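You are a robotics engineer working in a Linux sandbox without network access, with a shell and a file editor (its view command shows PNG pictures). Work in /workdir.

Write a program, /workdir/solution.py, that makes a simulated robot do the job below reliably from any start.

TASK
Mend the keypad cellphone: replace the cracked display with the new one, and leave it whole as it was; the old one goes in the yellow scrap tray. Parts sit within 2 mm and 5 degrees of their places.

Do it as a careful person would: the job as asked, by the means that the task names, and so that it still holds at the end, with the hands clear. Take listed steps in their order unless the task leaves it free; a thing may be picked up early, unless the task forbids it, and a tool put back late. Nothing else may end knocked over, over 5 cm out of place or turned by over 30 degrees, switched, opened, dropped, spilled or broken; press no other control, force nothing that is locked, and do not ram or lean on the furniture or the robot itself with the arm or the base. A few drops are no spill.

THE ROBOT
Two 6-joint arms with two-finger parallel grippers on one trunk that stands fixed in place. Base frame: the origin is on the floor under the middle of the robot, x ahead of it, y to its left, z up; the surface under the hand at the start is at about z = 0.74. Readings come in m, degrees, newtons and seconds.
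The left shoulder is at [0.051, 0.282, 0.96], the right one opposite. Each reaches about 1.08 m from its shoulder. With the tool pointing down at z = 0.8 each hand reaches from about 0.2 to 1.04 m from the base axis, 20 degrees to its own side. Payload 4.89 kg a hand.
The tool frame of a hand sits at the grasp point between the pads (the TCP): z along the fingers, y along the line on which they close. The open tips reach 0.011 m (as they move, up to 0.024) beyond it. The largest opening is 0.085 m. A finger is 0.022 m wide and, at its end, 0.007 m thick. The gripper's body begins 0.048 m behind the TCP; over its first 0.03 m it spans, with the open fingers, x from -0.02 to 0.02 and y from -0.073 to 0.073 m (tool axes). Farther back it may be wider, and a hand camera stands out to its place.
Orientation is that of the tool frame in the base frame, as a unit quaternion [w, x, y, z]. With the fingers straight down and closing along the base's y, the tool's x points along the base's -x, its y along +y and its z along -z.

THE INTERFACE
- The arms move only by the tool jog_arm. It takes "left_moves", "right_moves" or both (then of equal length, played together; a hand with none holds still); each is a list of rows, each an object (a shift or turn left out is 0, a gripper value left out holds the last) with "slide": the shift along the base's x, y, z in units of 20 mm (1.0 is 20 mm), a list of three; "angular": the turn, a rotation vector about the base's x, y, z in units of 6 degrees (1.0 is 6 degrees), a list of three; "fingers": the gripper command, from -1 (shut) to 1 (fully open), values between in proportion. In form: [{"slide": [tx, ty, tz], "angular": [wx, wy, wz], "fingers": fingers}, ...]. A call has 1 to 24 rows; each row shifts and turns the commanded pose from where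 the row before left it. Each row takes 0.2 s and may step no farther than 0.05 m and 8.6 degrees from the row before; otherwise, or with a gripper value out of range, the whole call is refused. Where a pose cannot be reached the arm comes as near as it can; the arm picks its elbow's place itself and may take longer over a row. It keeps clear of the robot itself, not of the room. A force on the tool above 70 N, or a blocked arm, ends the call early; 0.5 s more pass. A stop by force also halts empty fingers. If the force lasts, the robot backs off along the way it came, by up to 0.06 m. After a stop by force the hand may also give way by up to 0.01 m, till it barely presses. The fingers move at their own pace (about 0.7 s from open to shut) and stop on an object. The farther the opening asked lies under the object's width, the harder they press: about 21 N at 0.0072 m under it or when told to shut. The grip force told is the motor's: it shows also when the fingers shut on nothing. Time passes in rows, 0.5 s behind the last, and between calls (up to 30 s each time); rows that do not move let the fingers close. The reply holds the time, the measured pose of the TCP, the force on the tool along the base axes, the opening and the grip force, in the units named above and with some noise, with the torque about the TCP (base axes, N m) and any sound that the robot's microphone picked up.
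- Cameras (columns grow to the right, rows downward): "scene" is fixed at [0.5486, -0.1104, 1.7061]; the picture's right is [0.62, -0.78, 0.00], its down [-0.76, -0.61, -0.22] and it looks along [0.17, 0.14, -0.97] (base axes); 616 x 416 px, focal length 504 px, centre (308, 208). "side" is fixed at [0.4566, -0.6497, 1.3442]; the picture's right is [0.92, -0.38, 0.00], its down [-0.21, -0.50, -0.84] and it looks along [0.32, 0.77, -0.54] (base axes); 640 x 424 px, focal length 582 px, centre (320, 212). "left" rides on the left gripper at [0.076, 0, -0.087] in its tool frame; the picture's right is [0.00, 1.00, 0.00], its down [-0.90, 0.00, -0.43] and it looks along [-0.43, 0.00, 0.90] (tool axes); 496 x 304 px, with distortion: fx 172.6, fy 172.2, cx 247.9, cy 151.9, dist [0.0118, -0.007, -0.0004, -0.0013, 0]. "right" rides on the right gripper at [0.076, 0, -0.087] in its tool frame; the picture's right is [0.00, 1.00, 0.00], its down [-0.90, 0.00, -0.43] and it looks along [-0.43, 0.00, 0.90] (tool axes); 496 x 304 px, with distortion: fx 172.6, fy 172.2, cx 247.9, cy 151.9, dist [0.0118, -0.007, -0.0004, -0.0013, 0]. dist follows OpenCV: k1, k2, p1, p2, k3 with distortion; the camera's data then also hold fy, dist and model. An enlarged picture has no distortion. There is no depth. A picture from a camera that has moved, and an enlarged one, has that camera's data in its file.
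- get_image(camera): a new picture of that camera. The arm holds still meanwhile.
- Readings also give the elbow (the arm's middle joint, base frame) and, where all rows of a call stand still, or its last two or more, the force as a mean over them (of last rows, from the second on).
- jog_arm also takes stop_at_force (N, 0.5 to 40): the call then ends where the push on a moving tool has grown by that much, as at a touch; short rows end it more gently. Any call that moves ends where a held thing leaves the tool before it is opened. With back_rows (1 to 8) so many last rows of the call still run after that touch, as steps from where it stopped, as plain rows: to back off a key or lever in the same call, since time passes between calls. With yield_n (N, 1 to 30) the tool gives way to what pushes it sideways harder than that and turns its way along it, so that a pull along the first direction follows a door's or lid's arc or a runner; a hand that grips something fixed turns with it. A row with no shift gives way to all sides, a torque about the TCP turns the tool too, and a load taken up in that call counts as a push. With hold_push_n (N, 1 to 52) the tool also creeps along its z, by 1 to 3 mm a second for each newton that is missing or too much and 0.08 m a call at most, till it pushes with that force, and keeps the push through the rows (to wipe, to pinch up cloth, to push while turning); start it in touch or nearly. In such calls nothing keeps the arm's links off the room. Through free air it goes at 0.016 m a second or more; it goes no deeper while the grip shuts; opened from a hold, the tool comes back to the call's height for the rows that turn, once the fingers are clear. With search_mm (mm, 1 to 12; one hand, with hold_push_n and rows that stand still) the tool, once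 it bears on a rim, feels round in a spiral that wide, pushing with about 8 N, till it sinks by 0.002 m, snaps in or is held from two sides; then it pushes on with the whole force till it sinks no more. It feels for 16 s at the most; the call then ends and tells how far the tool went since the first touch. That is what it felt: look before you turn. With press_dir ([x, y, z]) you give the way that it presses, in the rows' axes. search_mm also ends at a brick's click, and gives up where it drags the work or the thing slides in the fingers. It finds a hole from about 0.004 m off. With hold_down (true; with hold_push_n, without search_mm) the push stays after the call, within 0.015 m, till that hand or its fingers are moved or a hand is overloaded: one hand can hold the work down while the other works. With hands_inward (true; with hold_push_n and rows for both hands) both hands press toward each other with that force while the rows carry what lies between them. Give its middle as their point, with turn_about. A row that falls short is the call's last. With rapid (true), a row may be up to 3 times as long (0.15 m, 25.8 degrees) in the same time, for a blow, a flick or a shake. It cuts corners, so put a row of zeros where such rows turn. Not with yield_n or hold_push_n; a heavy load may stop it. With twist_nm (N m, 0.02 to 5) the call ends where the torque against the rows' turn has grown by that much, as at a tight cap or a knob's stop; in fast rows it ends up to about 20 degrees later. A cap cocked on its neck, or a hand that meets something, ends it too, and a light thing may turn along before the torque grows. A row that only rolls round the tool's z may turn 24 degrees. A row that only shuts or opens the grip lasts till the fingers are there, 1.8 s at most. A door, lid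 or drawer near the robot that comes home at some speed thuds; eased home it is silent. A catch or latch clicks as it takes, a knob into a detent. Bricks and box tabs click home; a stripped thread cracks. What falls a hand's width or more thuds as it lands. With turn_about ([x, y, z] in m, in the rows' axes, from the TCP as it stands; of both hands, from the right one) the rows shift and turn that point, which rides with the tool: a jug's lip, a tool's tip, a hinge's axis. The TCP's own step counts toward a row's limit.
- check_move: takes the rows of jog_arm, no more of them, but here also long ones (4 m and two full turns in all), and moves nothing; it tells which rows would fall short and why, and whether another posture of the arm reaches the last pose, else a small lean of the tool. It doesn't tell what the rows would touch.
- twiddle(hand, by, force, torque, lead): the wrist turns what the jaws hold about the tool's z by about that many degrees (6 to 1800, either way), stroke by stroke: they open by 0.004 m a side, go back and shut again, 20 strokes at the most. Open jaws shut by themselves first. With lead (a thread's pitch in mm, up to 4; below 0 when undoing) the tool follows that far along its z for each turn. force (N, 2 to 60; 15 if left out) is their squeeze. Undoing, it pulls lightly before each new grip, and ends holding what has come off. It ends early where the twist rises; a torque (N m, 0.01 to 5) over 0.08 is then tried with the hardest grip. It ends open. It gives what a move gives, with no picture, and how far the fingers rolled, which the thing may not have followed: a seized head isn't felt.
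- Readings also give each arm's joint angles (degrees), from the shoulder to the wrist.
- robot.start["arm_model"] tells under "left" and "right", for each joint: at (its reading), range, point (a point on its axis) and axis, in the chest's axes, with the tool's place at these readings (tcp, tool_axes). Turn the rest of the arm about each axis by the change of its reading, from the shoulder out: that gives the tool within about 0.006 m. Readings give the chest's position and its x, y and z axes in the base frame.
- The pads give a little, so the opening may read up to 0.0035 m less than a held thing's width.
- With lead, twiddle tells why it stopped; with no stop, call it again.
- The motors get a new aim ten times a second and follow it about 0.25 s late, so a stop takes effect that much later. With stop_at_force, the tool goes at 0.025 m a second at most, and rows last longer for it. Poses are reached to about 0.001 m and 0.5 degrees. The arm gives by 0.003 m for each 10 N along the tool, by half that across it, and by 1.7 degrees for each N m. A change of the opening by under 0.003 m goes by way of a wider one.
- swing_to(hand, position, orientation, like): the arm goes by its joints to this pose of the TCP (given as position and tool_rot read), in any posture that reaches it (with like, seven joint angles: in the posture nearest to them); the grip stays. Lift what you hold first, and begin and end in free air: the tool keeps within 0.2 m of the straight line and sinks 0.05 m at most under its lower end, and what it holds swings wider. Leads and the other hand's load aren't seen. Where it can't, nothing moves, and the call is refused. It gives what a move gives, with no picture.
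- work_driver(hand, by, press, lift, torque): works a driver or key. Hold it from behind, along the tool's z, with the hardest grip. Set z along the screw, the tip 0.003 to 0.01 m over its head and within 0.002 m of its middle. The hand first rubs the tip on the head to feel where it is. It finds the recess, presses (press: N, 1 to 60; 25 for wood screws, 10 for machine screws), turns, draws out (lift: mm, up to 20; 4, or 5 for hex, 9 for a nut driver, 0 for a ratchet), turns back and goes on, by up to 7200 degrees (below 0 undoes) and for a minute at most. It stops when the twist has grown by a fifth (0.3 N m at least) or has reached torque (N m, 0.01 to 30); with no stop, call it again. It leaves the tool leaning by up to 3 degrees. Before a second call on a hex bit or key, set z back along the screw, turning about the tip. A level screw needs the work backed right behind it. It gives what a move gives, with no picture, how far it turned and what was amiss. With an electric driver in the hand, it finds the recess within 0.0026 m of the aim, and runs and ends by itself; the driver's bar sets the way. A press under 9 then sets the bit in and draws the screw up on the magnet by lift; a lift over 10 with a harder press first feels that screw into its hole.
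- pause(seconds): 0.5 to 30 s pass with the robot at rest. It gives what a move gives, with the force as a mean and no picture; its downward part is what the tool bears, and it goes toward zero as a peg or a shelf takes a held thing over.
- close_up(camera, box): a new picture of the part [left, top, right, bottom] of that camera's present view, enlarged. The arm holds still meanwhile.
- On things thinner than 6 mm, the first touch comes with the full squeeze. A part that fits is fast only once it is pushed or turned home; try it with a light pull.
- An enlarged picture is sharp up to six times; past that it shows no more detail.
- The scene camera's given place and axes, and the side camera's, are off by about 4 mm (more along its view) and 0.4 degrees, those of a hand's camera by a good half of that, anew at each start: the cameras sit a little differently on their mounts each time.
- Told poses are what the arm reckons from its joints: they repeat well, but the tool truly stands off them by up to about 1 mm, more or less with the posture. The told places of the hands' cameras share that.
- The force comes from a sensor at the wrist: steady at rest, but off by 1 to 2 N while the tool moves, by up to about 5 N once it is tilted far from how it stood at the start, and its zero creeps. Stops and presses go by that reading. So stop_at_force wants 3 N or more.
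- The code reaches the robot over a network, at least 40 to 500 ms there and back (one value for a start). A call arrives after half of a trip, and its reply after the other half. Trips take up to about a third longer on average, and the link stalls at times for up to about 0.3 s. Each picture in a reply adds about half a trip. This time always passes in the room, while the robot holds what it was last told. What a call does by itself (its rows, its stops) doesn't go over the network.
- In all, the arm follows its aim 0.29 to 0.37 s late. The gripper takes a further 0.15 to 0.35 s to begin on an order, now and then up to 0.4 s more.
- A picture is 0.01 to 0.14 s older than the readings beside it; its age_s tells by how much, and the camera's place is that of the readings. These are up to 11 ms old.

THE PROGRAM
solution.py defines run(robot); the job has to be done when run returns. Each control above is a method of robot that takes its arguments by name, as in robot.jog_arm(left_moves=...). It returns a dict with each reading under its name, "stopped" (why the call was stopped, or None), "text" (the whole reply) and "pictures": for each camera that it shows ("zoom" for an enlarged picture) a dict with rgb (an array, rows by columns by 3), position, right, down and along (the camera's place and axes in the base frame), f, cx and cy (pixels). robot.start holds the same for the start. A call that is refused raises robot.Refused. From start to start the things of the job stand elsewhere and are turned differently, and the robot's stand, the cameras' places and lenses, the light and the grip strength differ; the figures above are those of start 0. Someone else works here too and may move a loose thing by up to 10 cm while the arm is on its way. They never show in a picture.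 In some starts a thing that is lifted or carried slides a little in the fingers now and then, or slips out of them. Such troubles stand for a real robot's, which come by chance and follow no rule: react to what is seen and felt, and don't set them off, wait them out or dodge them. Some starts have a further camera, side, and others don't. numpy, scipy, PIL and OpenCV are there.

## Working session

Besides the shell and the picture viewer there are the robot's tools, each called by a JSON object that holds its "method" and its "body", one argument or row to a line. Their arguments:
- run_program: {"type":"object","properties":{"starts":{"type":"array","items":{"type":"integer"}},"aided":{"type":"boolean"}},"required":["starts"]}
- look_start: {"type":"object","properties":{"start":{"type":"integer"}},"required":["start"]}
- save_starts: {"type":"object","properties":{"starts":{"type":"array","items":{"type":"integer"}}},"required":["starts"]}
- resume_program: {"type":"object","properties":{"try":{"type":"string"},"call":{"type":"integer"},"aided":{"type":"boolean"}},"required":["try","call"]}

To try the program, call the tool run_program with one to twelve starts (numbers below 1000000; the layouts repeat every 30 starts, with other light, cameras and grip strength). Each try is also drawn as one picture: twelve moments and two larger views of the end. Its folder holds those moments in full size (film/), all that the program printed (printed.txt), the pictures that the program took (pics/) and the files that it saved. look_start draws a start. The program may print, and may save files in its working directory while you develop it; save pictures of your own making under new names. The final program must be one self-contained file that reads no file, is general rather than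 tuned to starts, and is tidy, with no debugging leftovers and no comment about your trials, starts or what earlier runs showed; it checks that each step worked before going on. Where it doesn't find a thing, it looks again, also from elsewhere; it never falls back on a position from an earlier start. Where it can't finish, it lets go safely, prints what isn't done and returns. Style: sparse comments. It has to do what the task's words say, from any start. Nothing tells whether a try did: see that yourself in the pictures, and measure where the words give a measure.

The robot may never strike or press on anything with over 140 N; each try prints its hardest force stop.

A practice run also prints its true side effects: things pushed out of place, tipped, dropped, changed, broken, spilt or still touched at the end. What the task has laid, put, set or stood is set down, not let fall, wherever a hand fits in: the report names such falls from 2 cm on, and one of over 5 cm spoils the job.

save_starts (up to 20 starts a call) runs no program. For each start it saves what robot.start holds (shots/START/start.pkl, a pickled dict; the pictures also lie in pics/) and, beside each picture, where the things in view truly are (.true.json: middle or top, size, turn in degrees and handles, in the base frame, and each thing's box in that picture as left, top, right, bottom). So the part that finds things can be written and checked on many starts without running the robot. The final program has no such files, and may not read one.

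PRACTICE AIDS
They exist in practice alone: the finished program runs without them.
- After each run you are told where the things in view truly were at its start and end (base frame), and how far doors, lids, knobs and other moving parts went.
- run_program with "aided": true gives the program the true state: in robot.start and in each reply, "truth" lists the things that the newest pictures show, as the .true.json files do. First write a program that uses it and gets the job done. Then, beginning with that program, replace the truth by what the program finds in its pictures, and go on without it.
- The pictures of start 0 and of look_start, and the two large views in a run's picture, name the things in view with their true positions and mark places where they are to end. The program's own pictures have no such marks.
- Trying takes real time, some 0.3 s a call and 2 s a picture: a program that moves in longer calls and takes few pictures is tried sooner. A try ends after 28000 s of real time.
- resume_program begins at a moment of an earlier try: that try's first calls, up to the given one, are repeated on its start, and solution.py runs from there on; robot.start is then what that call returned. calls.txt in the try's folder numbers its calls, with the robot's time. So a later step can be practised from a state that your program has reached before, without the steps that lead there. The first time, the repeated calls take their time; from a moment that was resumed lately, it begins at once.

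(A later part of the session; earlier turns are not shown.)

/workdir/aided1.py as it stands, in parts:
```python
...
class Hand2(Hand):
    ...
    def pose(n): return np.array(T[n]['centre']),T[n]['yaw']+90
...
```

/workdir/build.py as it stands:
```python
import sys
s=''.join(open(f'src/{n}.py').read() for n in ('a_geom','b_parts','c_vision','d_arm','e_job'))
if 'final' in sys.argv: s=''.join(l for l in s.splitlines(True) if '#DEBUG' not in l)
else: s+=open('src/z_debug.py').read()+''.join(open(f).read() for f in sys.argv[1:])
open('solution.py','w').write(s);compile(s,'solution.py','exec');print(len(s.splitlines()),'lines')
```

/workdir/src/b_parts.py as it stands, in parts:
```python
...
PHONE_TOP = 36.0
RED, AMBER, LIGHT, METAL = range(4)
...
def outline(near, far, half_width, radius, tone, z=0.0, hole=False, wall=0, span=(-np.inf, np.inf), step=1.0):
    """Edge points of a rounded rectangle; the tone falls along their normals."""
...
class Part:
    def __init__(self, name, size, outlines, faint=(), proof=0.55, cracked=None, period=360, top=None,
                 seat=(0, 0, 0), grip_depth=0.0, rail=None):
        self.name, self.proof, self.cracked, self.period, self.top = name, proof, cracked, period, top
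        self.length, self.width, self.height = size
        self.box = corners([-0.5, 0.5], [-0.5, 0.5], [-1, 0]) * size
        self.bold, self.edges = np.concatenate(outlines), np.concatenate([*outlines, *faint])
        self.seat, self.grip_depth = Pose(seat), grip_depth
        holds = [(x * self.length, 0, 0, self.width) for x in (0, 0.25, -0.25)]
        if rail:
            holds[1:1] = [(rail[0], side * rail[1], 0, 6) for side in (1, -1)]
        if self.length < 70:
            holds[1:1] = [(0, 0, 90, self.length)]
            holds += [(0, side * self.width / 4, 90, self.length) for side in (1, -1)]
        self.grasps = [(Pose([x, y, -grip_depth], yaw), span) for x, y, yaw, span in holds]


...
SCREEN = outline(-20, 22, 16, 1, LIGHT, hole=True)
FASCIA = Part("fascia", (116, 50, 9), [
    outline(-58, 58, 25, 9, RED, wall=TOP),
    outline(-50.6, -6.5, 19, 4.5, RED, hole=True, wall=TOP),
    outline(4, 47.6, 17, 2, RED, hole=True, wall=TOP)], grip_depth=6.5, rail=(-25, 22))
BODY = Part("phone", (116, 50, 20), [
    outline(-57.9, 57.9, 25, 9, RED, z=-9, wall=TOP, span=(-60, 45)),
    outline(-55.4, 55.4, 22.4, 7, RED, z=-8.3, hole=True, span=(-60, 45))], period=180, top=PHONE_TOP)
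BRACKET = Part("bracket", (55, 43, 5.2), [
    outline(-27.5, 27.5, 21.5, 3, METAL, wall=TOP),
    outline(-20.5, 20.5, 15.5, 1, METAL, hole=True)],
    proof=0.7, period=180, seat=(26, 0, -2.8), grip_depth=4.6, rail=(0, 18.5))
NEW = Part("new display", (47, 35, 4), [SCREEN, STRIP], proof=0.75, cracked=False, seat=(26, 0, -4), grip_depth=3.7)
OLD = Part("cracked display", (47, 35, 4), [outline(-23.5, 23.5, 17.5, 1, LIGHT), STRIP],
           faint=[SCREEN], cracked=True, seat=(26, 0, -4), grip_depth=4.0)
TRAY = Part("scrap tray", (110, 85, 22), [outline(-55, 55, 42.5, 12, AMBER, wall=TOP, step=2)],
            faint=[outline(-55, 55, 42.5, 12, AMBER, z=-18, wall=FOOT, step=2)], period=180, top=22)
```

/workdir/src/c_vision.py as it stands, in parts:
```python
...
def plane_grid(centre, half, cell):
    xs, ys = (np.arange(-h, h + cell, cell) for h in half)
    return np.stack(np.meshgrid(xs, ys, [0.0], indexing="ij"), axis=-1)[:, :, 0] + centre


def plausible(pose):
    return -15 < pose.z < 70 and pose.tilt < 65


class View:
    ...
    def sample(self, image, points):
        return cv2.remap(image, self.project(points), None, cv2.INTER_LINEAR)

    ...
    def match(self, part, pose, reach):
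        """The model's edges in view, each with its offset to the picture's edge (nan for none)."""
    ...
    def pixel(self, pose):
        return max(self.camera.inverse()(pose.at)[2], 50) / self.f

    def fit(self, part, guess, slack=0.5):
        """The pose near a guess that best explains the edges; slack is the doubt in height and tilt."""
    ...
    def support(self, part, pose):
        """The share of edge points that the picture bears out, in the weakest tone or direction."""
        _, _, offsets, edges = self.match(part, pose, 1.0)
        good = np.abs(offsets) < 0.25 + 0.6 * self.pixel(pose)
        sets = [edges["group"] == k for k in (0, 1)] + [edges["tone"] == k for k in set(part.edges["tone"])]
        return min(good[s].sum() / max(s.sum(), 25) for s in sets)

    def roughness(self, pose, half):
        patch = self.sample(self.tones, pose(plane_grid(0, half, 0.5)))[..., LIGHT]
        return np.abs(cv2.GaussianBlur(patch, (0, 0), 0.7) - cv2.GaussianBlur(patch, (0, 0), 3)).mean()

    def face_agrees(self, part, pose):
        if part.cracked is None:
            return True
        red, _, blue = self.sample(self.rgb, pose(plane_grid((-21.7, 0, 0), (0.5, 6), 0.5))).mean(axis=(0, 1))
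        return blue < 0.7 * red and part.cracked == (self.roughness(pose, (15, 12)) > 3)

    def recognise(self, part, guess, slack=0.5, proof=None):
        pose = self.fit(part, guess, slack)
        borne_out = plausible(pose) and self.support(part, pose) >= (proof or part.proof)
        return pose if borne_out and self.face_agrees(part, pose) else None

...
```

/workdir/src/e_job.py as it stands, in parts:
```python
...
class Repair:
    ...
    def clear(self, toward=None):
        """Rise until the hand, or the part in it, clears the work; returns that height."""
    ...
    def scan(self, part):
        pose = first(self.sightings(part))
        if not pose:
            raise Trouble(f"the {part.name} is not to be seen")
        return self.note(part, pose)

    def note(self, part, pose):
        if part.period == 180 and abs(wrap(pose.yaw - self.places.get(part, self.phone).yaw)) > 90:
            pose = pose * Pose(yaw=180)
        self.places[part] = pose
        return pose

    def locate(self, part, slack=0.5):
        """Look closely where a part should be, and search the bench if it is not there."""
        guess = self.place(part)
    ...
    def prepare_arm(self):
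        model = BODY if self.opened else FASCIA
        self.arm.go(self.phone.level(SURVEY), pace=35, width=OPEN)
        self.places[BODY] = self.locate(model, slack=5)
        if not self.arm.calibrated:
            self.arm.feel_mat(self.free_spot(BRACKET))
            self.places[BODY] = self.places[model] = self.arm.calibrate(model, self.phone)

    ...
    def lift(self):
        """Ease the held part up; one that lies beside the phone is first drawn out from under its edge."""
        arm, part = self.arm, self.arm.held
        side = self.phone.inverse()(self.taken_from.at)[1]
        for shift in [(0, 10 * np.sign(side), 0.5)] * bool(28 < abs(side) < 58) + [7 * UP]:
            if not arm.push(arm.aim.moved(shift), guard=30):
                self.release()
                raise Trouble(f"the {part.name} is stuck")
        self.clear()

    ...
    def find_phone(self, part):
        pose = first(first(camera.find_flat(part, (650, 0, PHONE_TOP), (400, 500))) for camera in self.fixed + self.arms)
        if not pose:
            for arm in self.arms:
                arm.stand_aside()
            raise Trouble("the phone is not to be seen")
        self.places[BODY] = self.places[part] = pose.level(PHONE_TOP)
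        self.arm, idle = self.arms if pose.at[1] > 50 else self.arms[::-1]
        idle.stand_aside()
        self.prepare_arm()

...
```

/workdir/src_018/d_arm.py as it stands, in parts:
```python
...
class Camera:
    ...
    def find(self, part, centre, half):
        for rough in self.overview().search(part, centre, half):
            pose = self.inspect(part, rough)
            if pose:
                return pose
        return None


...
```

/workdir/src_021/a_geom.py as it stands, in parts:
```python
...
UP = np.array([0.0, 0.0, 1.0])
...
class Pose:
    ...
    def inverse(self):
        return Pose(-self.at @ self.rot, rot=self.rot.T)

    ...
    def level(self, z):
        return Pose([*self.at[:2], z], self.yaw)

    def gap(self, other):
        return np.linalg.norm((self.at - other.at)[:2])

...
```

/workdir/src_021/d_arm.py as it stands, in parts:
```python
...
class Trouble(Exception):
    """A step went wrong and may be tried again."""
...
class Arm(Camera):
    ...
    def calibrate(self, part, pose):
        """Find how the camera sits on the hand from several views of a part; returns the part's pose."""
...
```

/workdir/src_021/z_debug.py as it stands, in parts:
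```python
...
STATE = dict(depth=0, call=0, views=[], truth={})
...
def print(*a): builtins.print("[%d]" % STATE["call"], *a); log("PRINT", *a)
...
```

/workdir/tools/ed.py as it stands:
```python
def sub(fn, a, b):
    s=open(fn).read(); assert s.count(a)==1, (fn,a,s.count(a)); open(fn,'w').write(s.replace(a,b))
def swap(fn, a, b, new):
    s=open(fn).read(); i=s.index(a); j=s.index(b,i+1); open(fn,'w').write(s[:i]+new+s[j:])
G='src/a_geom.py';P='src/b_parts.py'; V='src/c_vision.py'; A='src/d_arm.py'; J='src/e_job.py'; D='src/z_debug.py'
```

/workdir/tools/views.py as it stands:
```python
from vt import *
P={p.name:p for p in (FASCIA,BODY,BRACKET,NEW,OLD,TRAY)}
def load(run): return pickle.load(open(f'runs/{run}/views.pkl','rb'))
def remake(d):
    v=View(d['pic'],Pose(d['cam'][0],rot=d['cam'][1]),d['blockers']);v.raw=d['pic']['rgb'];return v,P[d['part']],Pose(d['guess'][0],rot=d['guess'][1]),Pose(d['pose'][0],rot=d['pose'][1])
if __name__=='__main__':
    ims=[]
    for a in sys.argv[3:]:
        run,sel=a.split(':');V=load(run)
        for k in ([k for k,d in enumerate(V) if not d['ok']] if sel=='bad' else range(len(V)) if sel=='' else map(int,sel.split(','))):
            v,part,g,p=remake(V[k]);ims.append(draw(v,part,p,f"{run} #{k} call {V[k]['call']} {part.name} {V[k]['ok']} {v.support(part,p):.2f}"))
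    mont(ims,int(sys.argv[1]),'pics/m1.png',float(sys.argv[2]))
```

View /workdir/pics/m1.png

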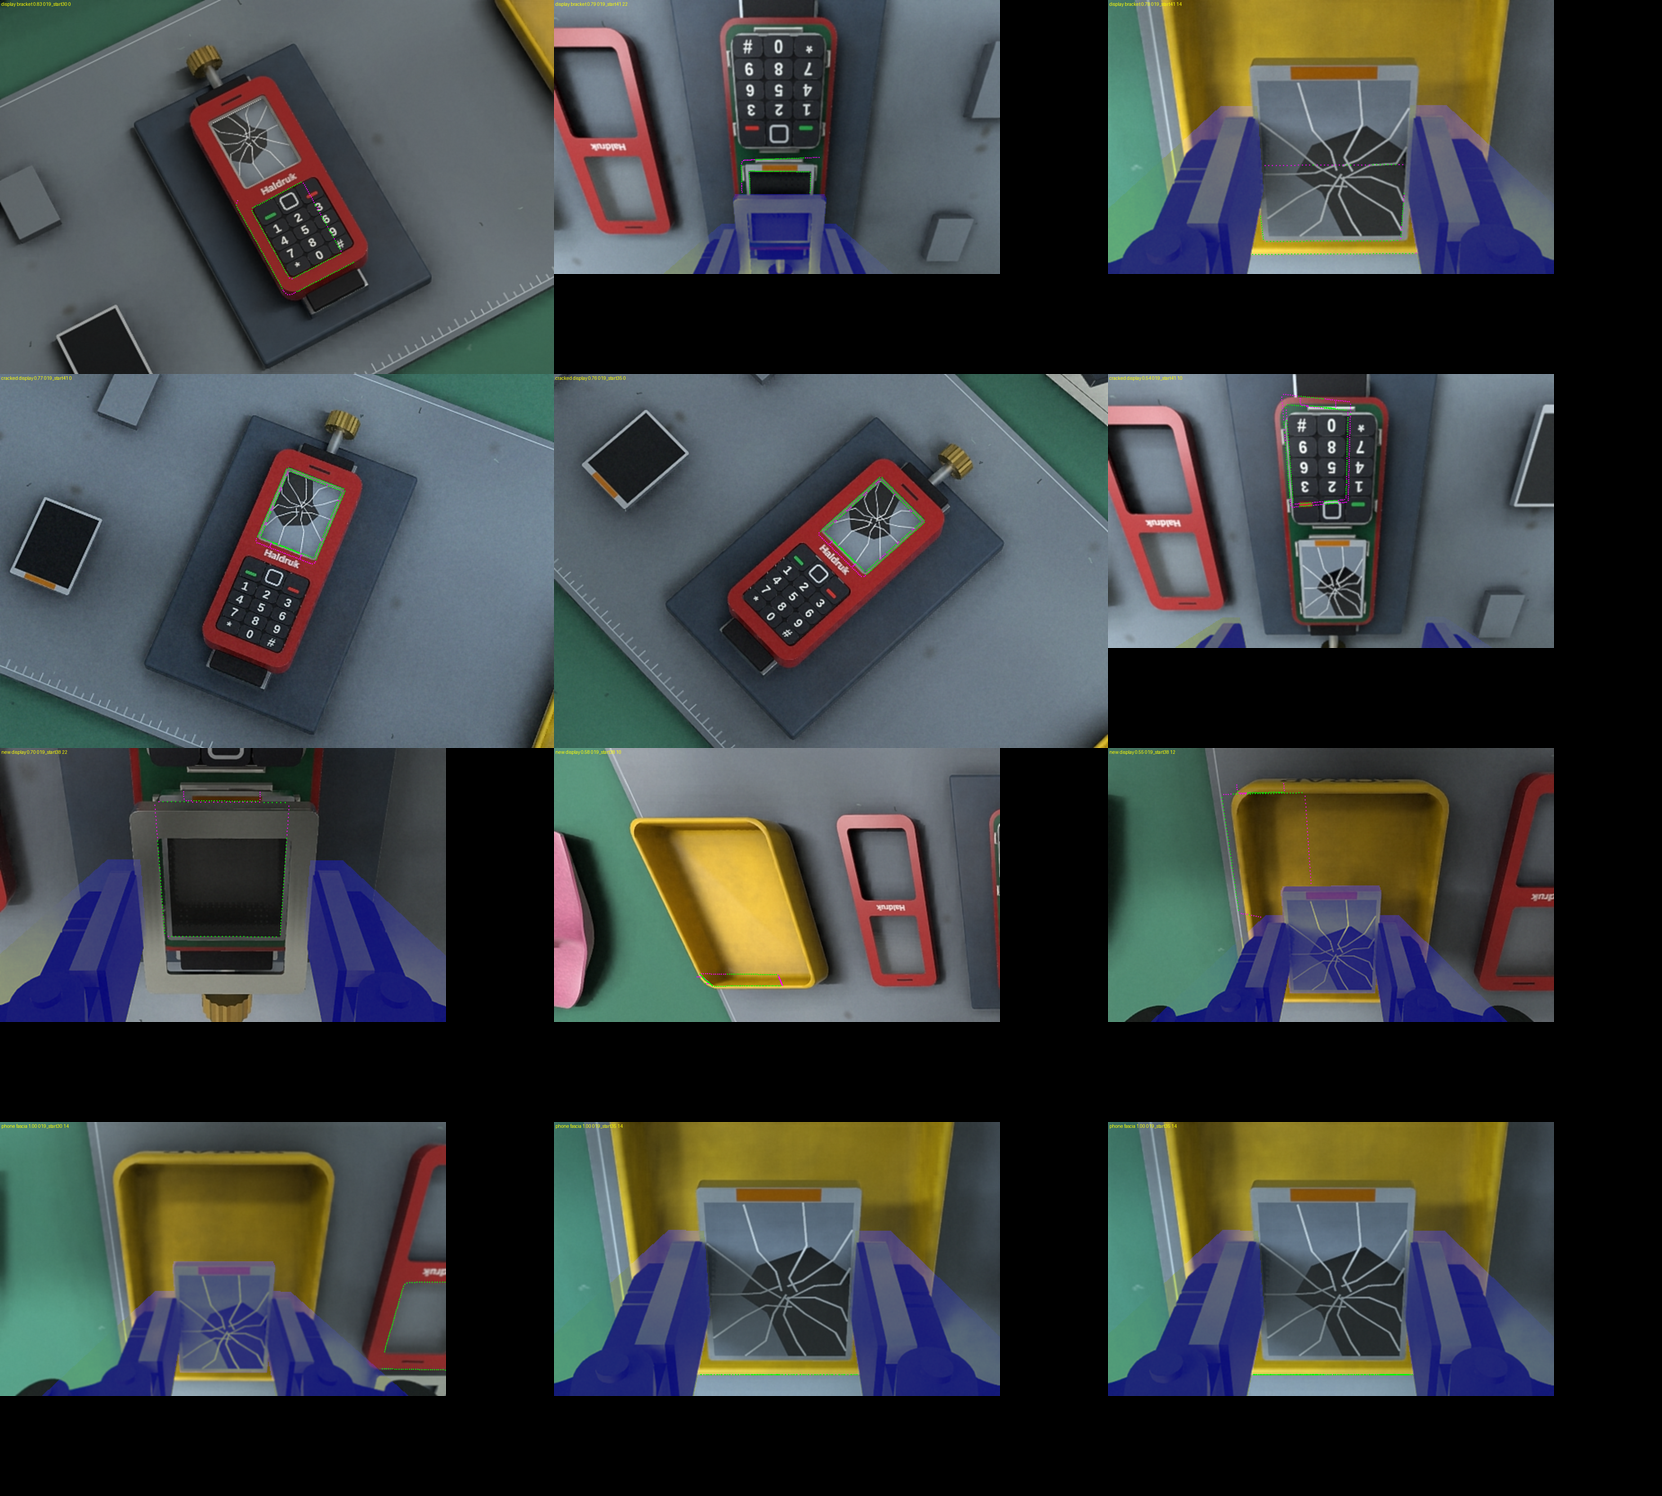

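```bash
cd /workdir && cat > tools/t2.py <<'E'
from views import *
import glob
R={};W=[]
RAILS=outline(-24,24,18.5,1,METAL)['point']
for f in sorted(glob.glob('runs/02*/views.pkl')):
    run=f.split('/')[1];V=load(run)
    for k,d in enumerate(V):
        if not d['ok']: continue
        v,part,g,p=remake(d)
        if not plausible(p): continue
        _,_,o,e=v.match(part,p,1.0);good=abs(o)<.25+.6*v.pixel(p)
        sh=[good[e[key]==val].sum()/(part.edges[key]==val).sum() for key in('group','tone') for val in set(part.edges[key])]
        R.setdefault(part.name,[]).append((round(min(sh),2),round(v.support(part,p),2),f'{run[:3]}/{run[9:]}:{k}'))
        if part is BRACKET:
            r,_,b=v.sample(v.rgb,p(RAILS)[None])[0].T;W.append((round(float(np.mean(b<.7*r)),2),f'{run}:{k}'))
for n,r in R.items(): print(n,len(r),[(float(a),float(b),c) for a,b,c in sorted(r)[:9]],np.percentile([x[0] for x in r],[5,25,50]))
print(sorted(W)[::-1][:8])
E
python3 tools/t2.py
```

```text
fascia 257 [(0.29, 0.97, '020/2:5'), (0.29, 0.97, '020/8:5'), (0.29, 0.97, '021/2:5'), (0.29, 0.97, '021/2:6'), (0.29, 0.97, '022/48:40'), (0.29, 0.97, '022/48:5'), (0.29, 0.97, '022/48:6'), (0.29, 0.97, '022/50:38'), (0.29, 0.97, '022/50:40')] [0.3 0.3 0.5]
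phone 80 [(0.39, 1.0, '021/11:94'), (0.4, 1.0, '020/11:88'), (0.4, 1.0, '022/44:39'), (0.4, 1.0, '022/45:39'), (0.4, 1.0, '022/46:38'), (0.4, 1.0, '022/47:40'), (0.4, 1.0, '022/48:39'), (0.4, 1.0, '022/53:39'), (0.4, 1.0, '022/54:39')] [0.4  0.73 0.89]
bracket 221 [(0.29, 0.41, '021/5:47'), (0.42, 0.6, '022/48:32'), (0.44, 0.62, '022/48:12'), (0.49, 0.7, '021/11:89'), (0.5, 0.7, '020/2:26'), (0.5, 0.71, '021/5:48'), (0.51, 0.87, '021/11:84'), (0.53, 0.92, '020/8:25'), (0.54, 0.81, '022/45:34')] [0.56 0.66 0.7 ]
scrap tray 56 [(0.0, 0.0, '021/11:36'), (0.04, 0.17, '020/11:42'), (0.05, 0.19, '020/11:40'), (0.05, 0.21, '020/11:38'), (0.07, 0.26, '020/8:39'), (0.07, 0.27, '020/11:48'), (0.07, 0.28, '020/11:49'), (0.07, 0.29, '021/5:66'), (0.12, 0.49, '020/11:36')] [0.05 0.25 0.31]
cracked display 179 [(0.33, 0.74, '021/11:35'), (0.33, 0.77, '021/2:46'), (0.34, 0.78, '021/2:66'), (0.35, 0.78, '021/2:74'), (0.35, 0.84, '022/45:18'), (0.36, 0.76, '020/8:38'), (0.36, 0.78, '021/2:70'), (0.36, 0.79, '021/2:62'), (0.36, 0.8, '021/2:30')] [0.36 0.47 0.87]
new display 164 [(0.47, 1.0, '022/50:26'), (0.48, 0.61, '021/5:130'), (0.48, 1.0, '022/50:28'), (0.49, 1.0, '022/57:28'), (0.51, 1.0, '022/57:26'), (0.52, 1.0, '020/11:56'), (0.53, 1.0, '022/53:26'), (0.56, 0.56, '021/5:108'), (0.56, 0.56, '021/5:185')] [0.56 0.61 0.96]
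[(0.22, '021_start11:82'), (0.19, '020_start8:24'), (0.0, '022_start57:9'), (0.0, '022_start57:35'), (0.0, '022_start57:34'), (0.0, '022_start57:32'), (0.0, '022_start57:31'), (0.0, '022_start57:30')]
```

```bash
cd /workdir && grep -h "view .* bracket" runs/022*/log.txt | sed 's/  */ /g' | awk '{printf "%s ", $7}'; python3 tools/views.py 3 0.6 022_start48:32,12,13 022_start45:34 021_start11:82 020_start8:24
```

```text
0.98 0.98 0.98 1.00 1.00 1.00 1.00 1.00 0.97 1.00 0.98 0.98 0.96 0.90 1.00 1.00 1.00 0.94 0.89 1.00 0.95 0.96 0.84 0.92 1.00 1.00 1.00 0.93 0.81 1.00 0.96 0.97 0.94 1.00 1.00 1.00 1.00 1.00 0.89 1.00 0.96 0.97 0.88 1.00 1.00 0.05 1.00 1.00 1.00 0.85 0.99 1.00 0.98 0.98 1.00 0.62 1.00 1.00 1.00 0.60 0.97 1.00 0.98 0.97 0.93 1.00 1.00 1.00 1.00 1.00 1.00 1.00 0.00 1.00 1.00 1.00 1.00 1.00 1.00 1.00 1.00 0.87 1.00 0.95 0.96 0.97 1.00 1.00 1.00 1.00 1.00 0.87 1.00 0.95 0.96 0.85 1.00 1.00 1.00 1.00 1.00 0.86 1.00 0.97 0.97 0.93 1.00 1.00 1.00 1.00 1.00 0.93 1.00 0.95 0.96 0.96 1.00 1.00 1.00 1.00 1.00 0.82 0.99 0.97 0.97 0.97 0.99 1.00 1.00 1.00 0.98 0.95 1.00 
```

View /workdir/pics/m1.png

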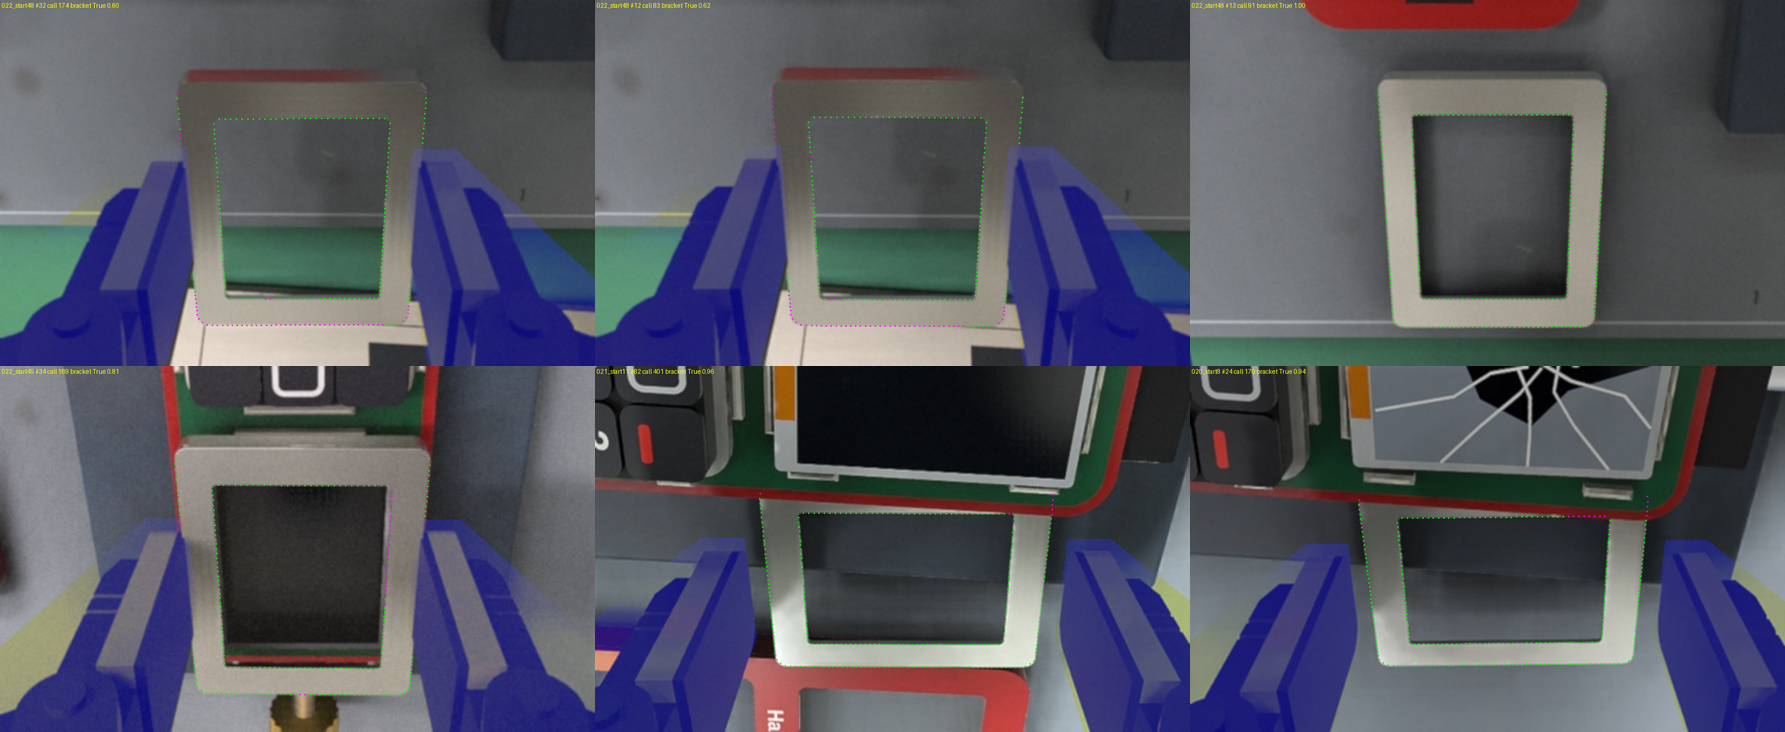

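```bash
cd /workdir && cat > tools/e2.py <<'E'
from ed import *
swap(V,'        sets = [edges["group"] == k','\n\n    def roughness','''        sets = [(edges[key] == k, part.edges[key] == k) for key in ("group", "tone") for k in set(part.edges[key])]
        return min(good[shown].sum() / max(shown.sum(), 0.3 * whole.sum(), 25) for shown, whole in sets)''')
swap(V,'    def face_agrees','\n\n    def recognise','''    def warm_share(self, points):
        rgb = self.sample(self.rgb, points.reshape(1, -1, 3))
        return np.mean(rgb[..., 2] < 0.7 * rgb[..., 0])

    def face_agrees(self, part, pose):
        """The bracket is grey; a display has an amber strip and a smooth or a cracked screen."""
        if part is BRACKET:
            return self.warm_share(pose(BRACKET_RAILS)) < 0.35
        if part in (NEW, OLD):
            strip = pose(plane_grid((-21.7, 0, 0), (0.5, 6), 0.5))
            return self.warm_share(strip) > 0.5 and (part is OLD) == (self.roughness(pose, (15, 12)) > 3)
        return True''')
sub(P,"proof=0.55, cracked=None, period=360","proof=0.55, period=360")
sub(P,"self.name, self.proof, self.cracked, self.period, self.top = name, proof, cracked, period, top","self.name, self.proof, self.period, self.top = name, proof, period, top")
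sub(P," cracked=False,","");sub(P," cracked=True,","")
sub(P,'FASCIA = Part(','BRACKET_RAILS = outline(-24, 24, 18.5, 1, METAL)["point"]\nFASCIA = Part(')
sub(J,'''        if not pose:
            raise Trouble(f"the {part.name} can't be made out in the fingers")
        arm.grip = arm.pose.inverse() * pose
''','''        if pose:
            arm.grip = arm.pose.inverse() * pose
''')
E
python3 tools/e2.py && python3 build.py && cat > tools/t3.py <<'E'
from views import *
import glob
R={}
for f in sorted(sum((glob.glob(f'runs/{a}*/views.pkl') for a in sys.argv[1:]),[])):
    run=f.split('/')[1];V=load(run)
    for k,d in enumerate(V):
        if not d['ok']: continue
        v,part,g,p=remake(d)
        if part is TRAY: p=v.fit(part,g,d['slack'])
        R.setdefault(part.name,[]).append((round(float(v.support(part,p)*v.face_agrees(part,p)),2),f'{run[:3]}/{run[9:]}:{k}'))
for n,r in R.items(): print(n,len(r),sorted(r)[:7],np.percentile([x[0] for x in r],[5,25,50]))
E
python3 tools/t3.py 020 022
```

```text
932 lines
fascia 220 [(0.94, '020/11:87'), (0.97, '020/11:11'), (0.97, '020/11:5'), (0.97, '020/11:82'), (0.97, '020/11:89'), (0.97, '020/2:11'), (0.97, '020/2:5')] [0.97 0.97 1.  ]
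phone 69 [(0.99, '022/47:34'), (0.99, '022/55:34'), (1.0, '020/11:13'), (1.0, '020/11:24'), (1.0, '020/11:66'), (1.0, '020/11:77'), (1.0, '020/11:88')] [1. 1. 1.]
bracket 173 [(0.6, '022/48:32'), (0.62, '022/48:12'), (0.7, '020/2:26'), (0.81, '022/45:34'), (0.82, '020/2:21'), (0.82, '022/55:35'), (0.84, '022/45:11')] [0.86 0.97 1.  ]
scrap tray 48 [(0.54, '020/11:49'), (0.61, '020/11:36'), (0.62, '020/11:48'), (0.64, '020/8:42'), (0.67, '020/8:39'), (0.72, '022/44:19'), (0.72, '022/54:22')] [0.63 0.75 0.88]
cracked display 88 [(0.72, '022/48:18'), (0.73, '022/49:18'), (0.74, '020/2:33'), (0.74, '020/8:37'), (0.74, '022/44:18'), (0.74, '022/49:20'), (0.76, '020/8:38')] [0.74 0.83 0.87]
new display 103 [(0.0, '020/8:69'), (0.0, '020/8:70'), (0.0, '020/8:71'), (0.0, '020/8:72'), (0.0, '020/8:73'), (0.0, '020/8:74'), (0.0, '020/8:75')] [0. 1. 1.]
```

```bash
cd /workdir && cat > tools/e3.py <<'E'
from ed import *
sub(J,'''        for shift in [(0, 10 * np.sign(side), 0.5)] * bool(28 < abs(side) < 58) + [7 * UP]:
''','''        beside = abs(side) < 58 and self.taken_from.z < 28
        for shift in [(0, 10 * np.sign(side), 0.5), 7 * UP] if beside else [7 * UP]:
''')
sub(J,'''        self.places[part] = pose
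        return pose
''','''        self.places[part] = pose
        if part is FASCIA and not self.opened:
            self.places[BODY] = pose
        return pose
''')
sub(J,"self.places[BODY] = self.locate(model, slack=5)","self.locate(model, slack=5)")
sub(J,"self.places[BODY] = self.places[model] = self.arm.calibrate(model, self.phone)","self.note(model, self.arm.calibrate(model, self.phone))")
sub(J,"self.places[BODY] = self.places[part] = pose.level(PHONE_TOP)","self.note(part, pose.level(PHONE_TOP))")
E
python3 tools/e3.py && cat > tools/switch.py <<'E'

# practice harness: pretends that a parked part is out of the working arm's reach, and forces the second-best grasp
_persist, _reach = Repair.persist, Repair.in_reach
BAN = []
def persist(self, action, check, part):
    STATE["step"] = STATE.get("step", -1) + 1
    BAN.clear()
    if STATE["step"] in (5, 6): BAN.append((self.arm, self.places[part]))
    if STATE["step"] == 6: self.misses[part] = 1
    if STATE["step"] == 5: self.misses[part] = 2
    return _persist(self, action, check, part)
def in_reach(self, pose):
    return _reach(self, pose) and not any(a is self.arm and p.gap(pose) < 15 for a, p in BAN)
Repair.persist, Repair.in_reach = persist, in_reach
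E
python3 build.py tools/switch.py; grep -n "TRUE display bracket" runs/022_start47/log.txt | sed 's/  */ /g' | sed -n 3,9p; python3 - <<'E'
import glob,json
for d in sorted(glob.glob('/workdir/shots/*'),key=lambda s:int(s.split('/')[-1])):
    for f in glob.glob(d+'/pics/*scene*.true.json'):
        t=json.load(open(f));t=t if isinstance(t,list) else t.get('things',t)
        print(d.split('/')[-1],[x['centre'][:2] for x in t if x['name']=='phone fascia'],end=' ')
E
```

```text
949 lines
27: 15 TRUE display bracket [0.681, 0.075, 0.777] 0.0 0
109: 73 TRUE display bracket [0.681, 0.075, 0.784] 0.0 0
116: 75 TRUE display bracket [0.68, 0.125, 0.785] 0.0 0
118: 76 TRUE display bracket [0.687, 0.259, 0.785] 0.0 0
124: 78 TRUE display bracket [0.687, 0.259, 0.754] 0.0 0
126: 79 TRUE display bracket [0.687, 0.259, 0.749] 0.0 0
265: 156 TRUE display bracket [0.741, 0.243, 0.749] -1.0 0
0 [[0.755, 0.025]] 1 [[0.755, 0.025]] 2 [[0.755, 0.075]] 3 [[0.755, -0.025]] 4 [[0.605, 0.075]] 5 [[0.755, -0.025]] 6 [[0.755, 0.125]] 7 [[0.655, -0.025]] 8 [[0.705, -0.025]] 9 [[0.605, 0.125]] 10 [[0.755, -0.025]] 11 [[0.655, -0.025]] 12 [[0.705, 0.125]] 13 [[0.605, 0.025]] 14 [[0.705, 0.025]] 15 [[0.755, 0.125]] 16 [[0.755, 0.075]] 17 [[0.655, 0.075]] 18 [[0.755, -0.025]] 19 [[0.605, -0.025]] 20 [[0.655, 0.125]] 21 [[0.655, 0.025]] 22 [[0.755, 0.075]] 23 [[0.605, 0.125]] 24 [[0.655, 0.025]] 25 [[0.755, 0.075]] 26 [[0.655, 0.075]] 27 [[0.605, -0.025]] 28 [[0.605, 0.075]] 29 [[0.705, 0.025]] 
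```

{"method": "run_program", "body": {
  "starts": [4,21,8],
  "aided": true
}}

```text
start 4: the program ran to its end; ended at 558 s after 495 calls; force stops 0; side effects: none; picture: runs/023_start4/film.png
truly, at the start (base frame, m): keypad middle [0.576, 0.075, 0.778], turned -90.0 degrees; new display middle [0.57, 0.195, 0.756], turned -90.0 degrees; display bracket middle [0.631, 0.075, 0.777], turned -90.0 degrees; phone fascia middle [0.605, 0.075, 0.777], turned -90.0 degrees; cracked display middle [0.631, 0.075, 0.776], turned -90.0 degrees; scrap top [0.605, -0.128, 0.75], turned -90.0 degrees; pink polishing cloth middle [0.59, -0.344, 0.758], its own corners [[0.593, -0.424, 0.741], [0.53, -0.33, 0.741], [0.559, -0.233, 0.752], [0.635, -0.397, 0.741]], 38% lying open; purple lens cloth middle [0.793, -0.41, 0.754], its own corners [[0.819, -0.376, 0.741], [0.78, -0.296, 0.741], [0.655, -0.399, 0.757], [0.773, -0.461, 0.741]], 44% lying open; yellow scrap tray middle [0.605, -0.128, 0.757], turned -90.0 degrees; yellow screen cloth middle [0.584, 0.521, 0.76], its own corners [[0.621, 0.514, 0.741], [0.571, 0.603, 0.741], [0.541, 0.46, 0.745], [0.592, 0.403, 0.742]], 22% lying open; orange dusting cloth middle [0.829, 0.515, 0.757], its own corners [[0.801, 0.442, 0.752], [0.756, 0.506, 0.741], [0.793, 0.639, 0.744], [0.948, 0.529, 0.741]], 37% lying open; display change leaflet middle [0.882, 0.115, 0.873], turned -91.0 degrees; clamped keypad phone middle [0.612, 0.075, 0.761], turned -90.0 degrees
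truly, at the end (base frame, m): keypad middle [0.577, 0.075, 0.778], turned -90.0 degrees; new display middle [0.631, 0.075, 0.776], turned -90.0 degrees; display bracket middle [0.631, 0.075, 0.777], turned -90.0 degrees; phone fascia middle [0.623, -0.024, 0.75], turned -90.0 degrees; cracked display middle [0.607, -0.128, 0.752], turned -90.0 degrees; scrap top [0.605, -0.128, 0.75], turned -90.0 degrees; clamped keypad phone middle [0.613, 0.075, 0.761], turned -90.0 degrees; yellow scrap tray middle [0.605, -0.128, 0.757], turned -90.0 degrees; grey repair mat middle [0.615, 0.075, 0.747], turned -90.0 degrees; display change leaflet middle [0.882, 0.115, 0.873], turned -91.0 degrees; pink polishing cloth middle [0.59, -0.344, 0.758], its own corners [[0.593, -0.424, 0.741], [0.53, -0.33, 0.741], [0.559, -0.233, 0.752], [0.635, -0.397, 0.741]], 38% lying open
[230] Trouble: the fingers don't get down beside the bracket.
[252] Trouble: the fingers don't get down beside the bracket.
[271] Trouble: the fingers don't get down beside the bracket.
[290] Trouble: the fingers don't get down beside the bracket.
[310] Trouble: the fingers don't get down beside the bracket.
[388] Trouble: the fascia is no longer where it was.
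[405] Trouble: the fascia is no longer where it was.
[422] Trouble: the fascia is no longer where it was.
[439] Trouble: the fascia is no longer where it was.
[456] Trouble: the fascia is no longer where it was.
[473] Trouble: the fascia is no longer where it was.
[490] Trouble: the fascia is no longer where it was.
[495] Not done: refit the fascia.

start 21: the program ran to its end; ended at 434 s after 377 calls; force stops 0; side effects: none; picture: runs/023_start21/film.png
truly, at the start (base frame, m): keypad middle [0.627, 0.025, 0.778], turned -90.0 degrees; new display middle [0.62, 0.145, 0.756], turned -90.0 degrees; display bracket middle [0.681, 0.025, 0.777], turned -90.0 degrees; phone fascia middle [0.655, 0.025, 0.777], turned -90.0 degrees; cracked display middle [0.681, 0.025, 0.776], turned -90.0 degrees; scrap top [0.655, -0.178, 0.75], turned -90.0 degrees; yellow screen cloth middle [0.634, 0.471, 0.76], its own corners [[0.672, 0.464, 0.741], [0.622, 0.553, 0.741], [0.592, 0.41, 0.745], [0.642, 0.353, 0.742]], 22% lying open; yellow scrap tray middle [0.655, -0.178, 0.757], turned -90.0 degrees; orange dusting cloth middle [0.879, 0.464, 0.757], its own corners [[0.851, 0.391, 0.752], [0.806, 0.455, 0.741], [0.843, 0.589, 0.744], [0.998, 0.478, 0.741]], 37% lying open; pink polishing cloth middle [0.64, -0.394, 0.758], its own corners [[0.643, -0.475, 0.741], [0.579, -0.381, 0.741], [0.608, -0.283, 0.752], [0.685, -0.447, 0.741]], 38% lying open; clamped keypad phone middle [0.663, 0.025, 0.761], turned -90.0 degrees; grey repair mat middle [0.665, 0.025, 0.747], turned -90.0 degrees
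truly, at the end (base frame, m): keypad middle [0.626, 0.025, 0.778], turned -90.0 degrees; new display middle [0.681, 0.025, 0.776], turned -90.0 degrees; display bracket middle [0.681, 0.025, 0.777], turned -90.0 degrees; phone fascia middle [0.655, -0.077, 0.75], turned -90.0 degrees; cracked display middle [0.657, -0.178, 0.752], turned -90.0 degrees; scrap top [0.655, -0.178, 0.75], turned -90.0 degrees; clamped keypad phone middle [0.662, 0.025, 0.761], turned -90.0 degrees; yellow scrap tray middle [0.655, -0.178, 0.757], turned -90.0 degrees; grey repair mat middle [0.665, 0.025, 0.747], turned -90.0 degrees; display change leaflet middle [0.942, -0.025, 0.873], turned -94.0 degrees; pink polishing cloth middle [0.64, -0.394, 0.758], its own corners [[0.643, -0.475, 0.741], [0.579, -0.381, 0.741], [0.608, -0.283, 0.752], [0.685, -0.447, 0.741]], 38% lying open; yellow screen cloth middle [0.634, 0.471, 0.76], its own corners [[0.672, 0.464, 0.741], [0.622, 0.553, 0.741], [0.592, 0.41, 0.745], [0.642, 0.353, 0.742]], 22% lying open
[270] Trouble: the fascia is no longer where it was.
[287] Trouble: the fascia is no longer where it was.
[304] Trouble: the fascia is no longer where it was.
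[321] Trouble: the fascia is no longer where it was.
[338] Trouble: the fascia is no longer where it was.
[355] Trouble: the fascia is no longer where it was.
[372] Trouble: the fascia is no longer where it was.
[377] Not done: refit the fascia.

start 8: the program ran to its end; ended at 452 s after 358 calls; force stops 0; side effects: none; picture: runs/023_start8/film.png
truly, at the start (base frame, m): keypad middle [0.677, -0.025, 0.778], turned -90.0 degrees; new display middle [0.67, 0.095, 0.756], turned -90.0 degrees; display bracket middle [0.731, -0.025, 0.777], turned -90.0 degrees; phone fascia middle [0.705, -0.025, 0.777], turned -90.0 degrees; cracked display middle [0.731, -0.025, 0.776], turned -90.0 degrees; scrap top [0.705, -0.228, 0.75], turned -90.0 degrees; yellow scrap tray middle [0.705, -0.228, 0.757], turned -90.0 degrees; yellow screen cloth middle [0.684, 0.421, 0.76], its own corners [[0.722, 0.414, 0.741], [0.672, 0.503, 0.741], [0.642, 0.36, 0.745], [0.692, 0.303, 0.742]], 22% lying open; pink polishing cloth middle [0.69, -0.444, 0.758], its own corners [[0.693, -0.525, 0.741], [0.629, -0.431, 0.741], [0.658, -0.333, 0.752], [0.735, -0.497, 0.741]], 38% lying open; clamped keypad phone middle [0.713, -0.025, 0.761], turned -90.0 degrees; grey repair mat middle [0.715, -0.025, 0.747], turned -90.0 degrees
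truly, at the end (base frame, m): keypad middle [0.677, -0.025, 0.778], turned -90.0 degrees; new display middle [0.731, -0.025, 0.776], turned -90.0 degrees; display bracket middle [0.731, -0.025, 0.777], turned -90.0 degrees; phone fascia middle [0.704, -0.125, 0.75], turned -90.0 degrees; cracked display middle [0.707, -0.228, 0.752], turned -90.0 degrees; scrap top [0.705, -0.228, 0.75], turned -90.0 degrees; clamped keypad phone middle [0.713, -0.025, 0.761], turned -90.0 degrees; yellow scrap tray middle [0.705, -0.228, 0.757], turned -90.0 degrees; grey repair mat middle [0.715, -0.025, 0.747], turned -90.0 degrees; display change leaflet middle [0.969, 0.08, 0.873], turned -91.0 degrees; pink polishing cloth middle [0.69, -0.444, 0.758], its own corners [[0.693, -0.525, 0.741], [0.629, -0.431, 0.741], [0.658, -0.333, 0.752], [0.735, -0.497, 0.741]], 38% lying open; yellow screen cloth middle [0.684, 0.421, 0.76], its own corners [[0.722, 0.414, 0.741], [0.672, 0.503, 0.741], [0.642, 0.36, 0.745], [0.692, 0.303, 0.742]], 22% lying open
[251] Trouble: the fascia is no longer where it was.
[268] Trouble: the fascia is no longer where it was.
[285] Trouble: the fascia is no longer where it was.
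[302] Trouble: the fascia is no longer where it was.
[319] Trouble: the fascia is no longer where it was.
[336] Trouble: the fascia is no longer where it was.
[353] Trouble: the fascia is no longer where it was.
[358] Not done: refit the fascia.
```

```bash
cd /workdir && awk '$1>=205 && $1<=335' runs/023_start4/log.txt | grep -E "choose_grasp ->|PRINT|calibrated|TRUE display b| \. " | sed 's/  */ /g' | cut -c1-170 | awk '($1>=218 && $1<=231) || !/ \. /' ; grep calibrated runs/023*/log.txt | sed 's/  */ /g' | cut -c1-220; grep "fascia NO" runs/023_start8/log.txt | head -2;  grep "fascia NO" runs/023_start4/log.txt | head -1; awk '$1>=220 && $1<=231' runs/023_start4/log.txt | grep view
```

```text
 206 TRUE display bracket [0.633, 0.261, 0.748] 0.0 0
 207 TRUE display bracket [0.633, 0.262, 0.749] 0.0 0
 208 TRUE display bracket [0.633, 0.261, 0.755] 0.0 0
 209 TRUE display bracket [0.633, 0.261, 0.786] 0.0 0
 211 TRUE display bracket [0.633, 0.261, 0.792] 0.0 1
 212 TRUE display bracket [0.535, -0.012, 0.792] 0.0 1
 214 TRUE display bracket [0.534, -0.012, 0.755] 0.0 0
 215 TRUE display bracket [0.534, -0.012, 0.749] 0.0 1
 216 TRUE display bracket [0.534, -0.012, 0.749] 0.0 0
 218 . r 275.4 [535. 6.2 819. ] [ 0.34 -0.11 0. ] f [-0.9, -0.9, -0.1] w 0.0119 0.1
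 222 . r 277.3 [535.5 -12.2 818.2] [-0.11 0.11 0.11] f [-0.6, 0.2, -0.2] w 0.0851 0.1
 223 choose_grasp -> (<[ 0. 0. -4.6] r[0. 0. 0.]>, 43)
 224 . r 279.1 [535.6 -12.1 814.2] [-0.11 0.11 0.11] f [-0.7, -0.4, 0.6] w 0.0492 0.1
 225 . r 282.0 [535.5 -12.4 774.4] [-0.11 0.11 0.11] f [-1.0, -0.4, 0.4] w 0.0492 0.0
 227 . r 283.7 [535.1 -11.6 774.2] [-0.11 0.11 0.11] f [-0.9, -0.6, 0.5] w 0.0492 0.0
 228 . r 285.2 [535.6 -12.3 774.3] [-0.11 0.11 0.11] f [-1.0, -0.8, 0.5] w 0.0492 0.1
 229 . r 287.9 [535.2 -11.7 769.9] [-0.11 0.11 0.11] f [-0.7, -1.1, 0.4] w 0.0492 0.1 stopped in row 11 (right hand): the force on the tool changed by as much as was aske
 230 . r 289.2 [535.3 -11.7 769.7] [-0.11 0.11 0.11] f [-0.7, -0.4, 0.5] w 0.0492 0.0 stopped in row 4 (right hand): the force on the tool changed by as much as was asked
 230 PRINT Trouble: the fingers don't get down beside the bracket.
 231 . r 291.5 [535.1 -11.9 818.4] [-0.11 0.11 0.11] f [-1.2, -0.5, -0.9] w 0.0492 0.0
 234 choose_grasp -> (<[ 0. 0. -4.6] r[ 0. 0. 90.]>, 55)
 244 choose_grasp -> (<[ 0. 0. -4.6] r[ 0. 0. 90.]>, 55)
 252 PRINT Trouble: the fingers don't get down beside the bracket.
 256 choose_grasp -> (<[ 0. 18.5 -4.6] r[0. 0. 0.]>, 6)
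 266 choose_grasp -> (<[ 0. 18.5 -4.6] r[0. 0. 0.]>, 6)
 271 PRINT Trouble: the fingers don't get down beside the bracket.
 275 choose_grasp -> (<[13.75 0. -4.6 ] r[0. 0. 0.]>, 43)
 285 choose_grasp -> (<[ 0. 18.5 -4.6] r[0. 0. 0.]>, 6)
 290 PRINT Trouble: the fingers don't get down beside the bracket.
 294 choose_grasp -> (<[13.75 0. -4.6 ] r[0. 0. 0.]>, 43)
 304 choose_grasp -> (<[13.75 0. -4.6 ] r[0. 0. 0.]>, 43)
 310 PRINT Trouble: the fingers don't get down beside the bracket.
 314 choose_grasp -> (<[-13.75 0. -4.6 ] r[0. 0. 0.]>, 43)
 324 choose_grasp -> (<[-13.75 0. -4.6 ] r[0. 0. 0.]>, 43)
 329 TRUE display bracket [0.535, -0.012, 0.749] 0.0 0
 330 TRUE display bracket [0.534, -0.012, 0.756] 0.0 0
 331 TRUE display bracket [0.534, -0.012, 0.786] 0.0 0
 333 TRUE display bracket [0.534, -0.012, 0.792] 0.0 0
 334 TRUE display bracket [0.639, 0.259, 0.792] 0.0 0
runs/023_start21/log.txt: 32 calibrated [ 2.56 -1.73 -0.67 -0.22 -0.22 -0.29] <[654.62 25.34 36. ] r[-0.07 0.11 0.3 ]> [np.float64(1.0), np.float64(1.0), np.float64(0.99), np.float64(1.0), np.float64(1.0)] 745.9000000000
runs/023_start21/log.txt: 186 calibrated [-2.33 1.44 -3.08 0.19 0.2 -0.25] <[655.2 25.12 36. ] r[0.16 0.18 0.27]> [np.float64(1.0), np.float64(0.93), np.float64(0.77), np.float64(1.0), np.float64(1.0)] 746.248717948718
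runs/023_start4/log.txt: 28 calibrated [-0.92 2.05 -3.93 0.16 0. 0.24] <[605.26 75.22 36. ] r[-0.05 0.12 -0.05]> [np.float64(1.0), np.float64(0.97), np.float64(1.0), np.float64(1.0), np.float64(1.0)] 746.1423076923077
runs/023_start4/log.txt: 192 calibrated [ 0.29 -0.56 -2.96 -0.08 -0.13 0.11] <[605.04 75.37 36. ] r[-0.01 -0.01 -0.05]> [np.float64(1.0), np.float64(0.75), np.float64(0.74), np.float64(1.0), np.float64(1.0)] 746.28076923
runs/023_start8/log.txt: 25 calibrated [ 1.76 -1.26 1.45 0.16 -0.15 0.68] <[705.62 -25.4 36. ] r[ 0.13 0.34 -0.31]> [np.float64(1.0), np.float64(1.0), np.float64(1.0), np.float64(1.0), np.float64(1.0)] 746.0487179487179
runs/023_start8/log.txt: 181 calibrated [0.21 2.09 2.31 0.08 0.15 0.34] <[704.97 -24.81 36. ] r[-0.01 0.43 -0.06]> [np.float64(1.0), np.float64(0.82), np.float64(0.91), np.float64(1.0), np.float64(1.0)] 745.874358974359
 251     view 43 fascia NO support 0.53 <[ 705.26 -125.11    8.4 ] r[ 0.23  0.4  -0.44]>
 268     view 46 fascia NO support 0.50 <[ 705.06 -125.07    8.63] r[ 0.01  0.41 -0.45]>
 388     view 64 fascia NO support 0.50 <[623.12 -24.62   8.51] r[ 0.03  0.24 -0.17]>
 223     view 37 bracket OK support 1.00 <[535.04 -12.     3.94] r[-0.06 -0.12 -0.04]>
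 226    view 38 bracket OK support 1.00 <[535.12 -12.04   4.07] r[-0.17 -0.3  -0.03]>
```

```bash
cd /workdir && python3 tools/views.py 3 0.6 023_start8:43 023_start4:64,38; for r in 023_start4 023_start8 023_start21 022_start43 022_start44 022_start45 022_start46 022_start47 022_start48 022_start49 022_start50 022_start53 022_start54 022_start55 022_start57; do echo -n "$r "; grep -E "view .* bracket OK" runs/$r/log.txt | sed 's/[][<>]/ /g; s/  */ /g' | awk '$10<7{printf "%s ", $10}'; echo; done
```

```text
023_start4 4.71 3.91 4.12 3.94 4.07 3.89 4.04 3.95 3.88 4.08 4.1 3.7 3.74 4.15 3.86 4.05 3.96 3.97 3.96 4.12 4.15 4.07 
023_start8 4.5 4.08 3.91 3.72 4.03 
023_start21 4.75 3.79 3.91 3.74 3.81 3.81 
022_start43 4.92 5.11 5.04 
022_start44 4.85 4.69 4.91 
022_start45 4.75 4.68 4.66 
022_start46 4.47 4.64 4.77 
022_start47 4.66 4.76 4.57 4.72 
022_start48 4.91 4.8 4.91 
022_start49 4.48 4.49 4.56 4.19 4.51 4.56 4.7 4.8 
022_start50 4.8 4.66 4.78 
022_start53 5.1 4.95 5.08 
022_start54 4.8 4.68 4.86 
022_start55 4.83 4.8 4.81 
022_start57 4.9 5.02 5.01 
```

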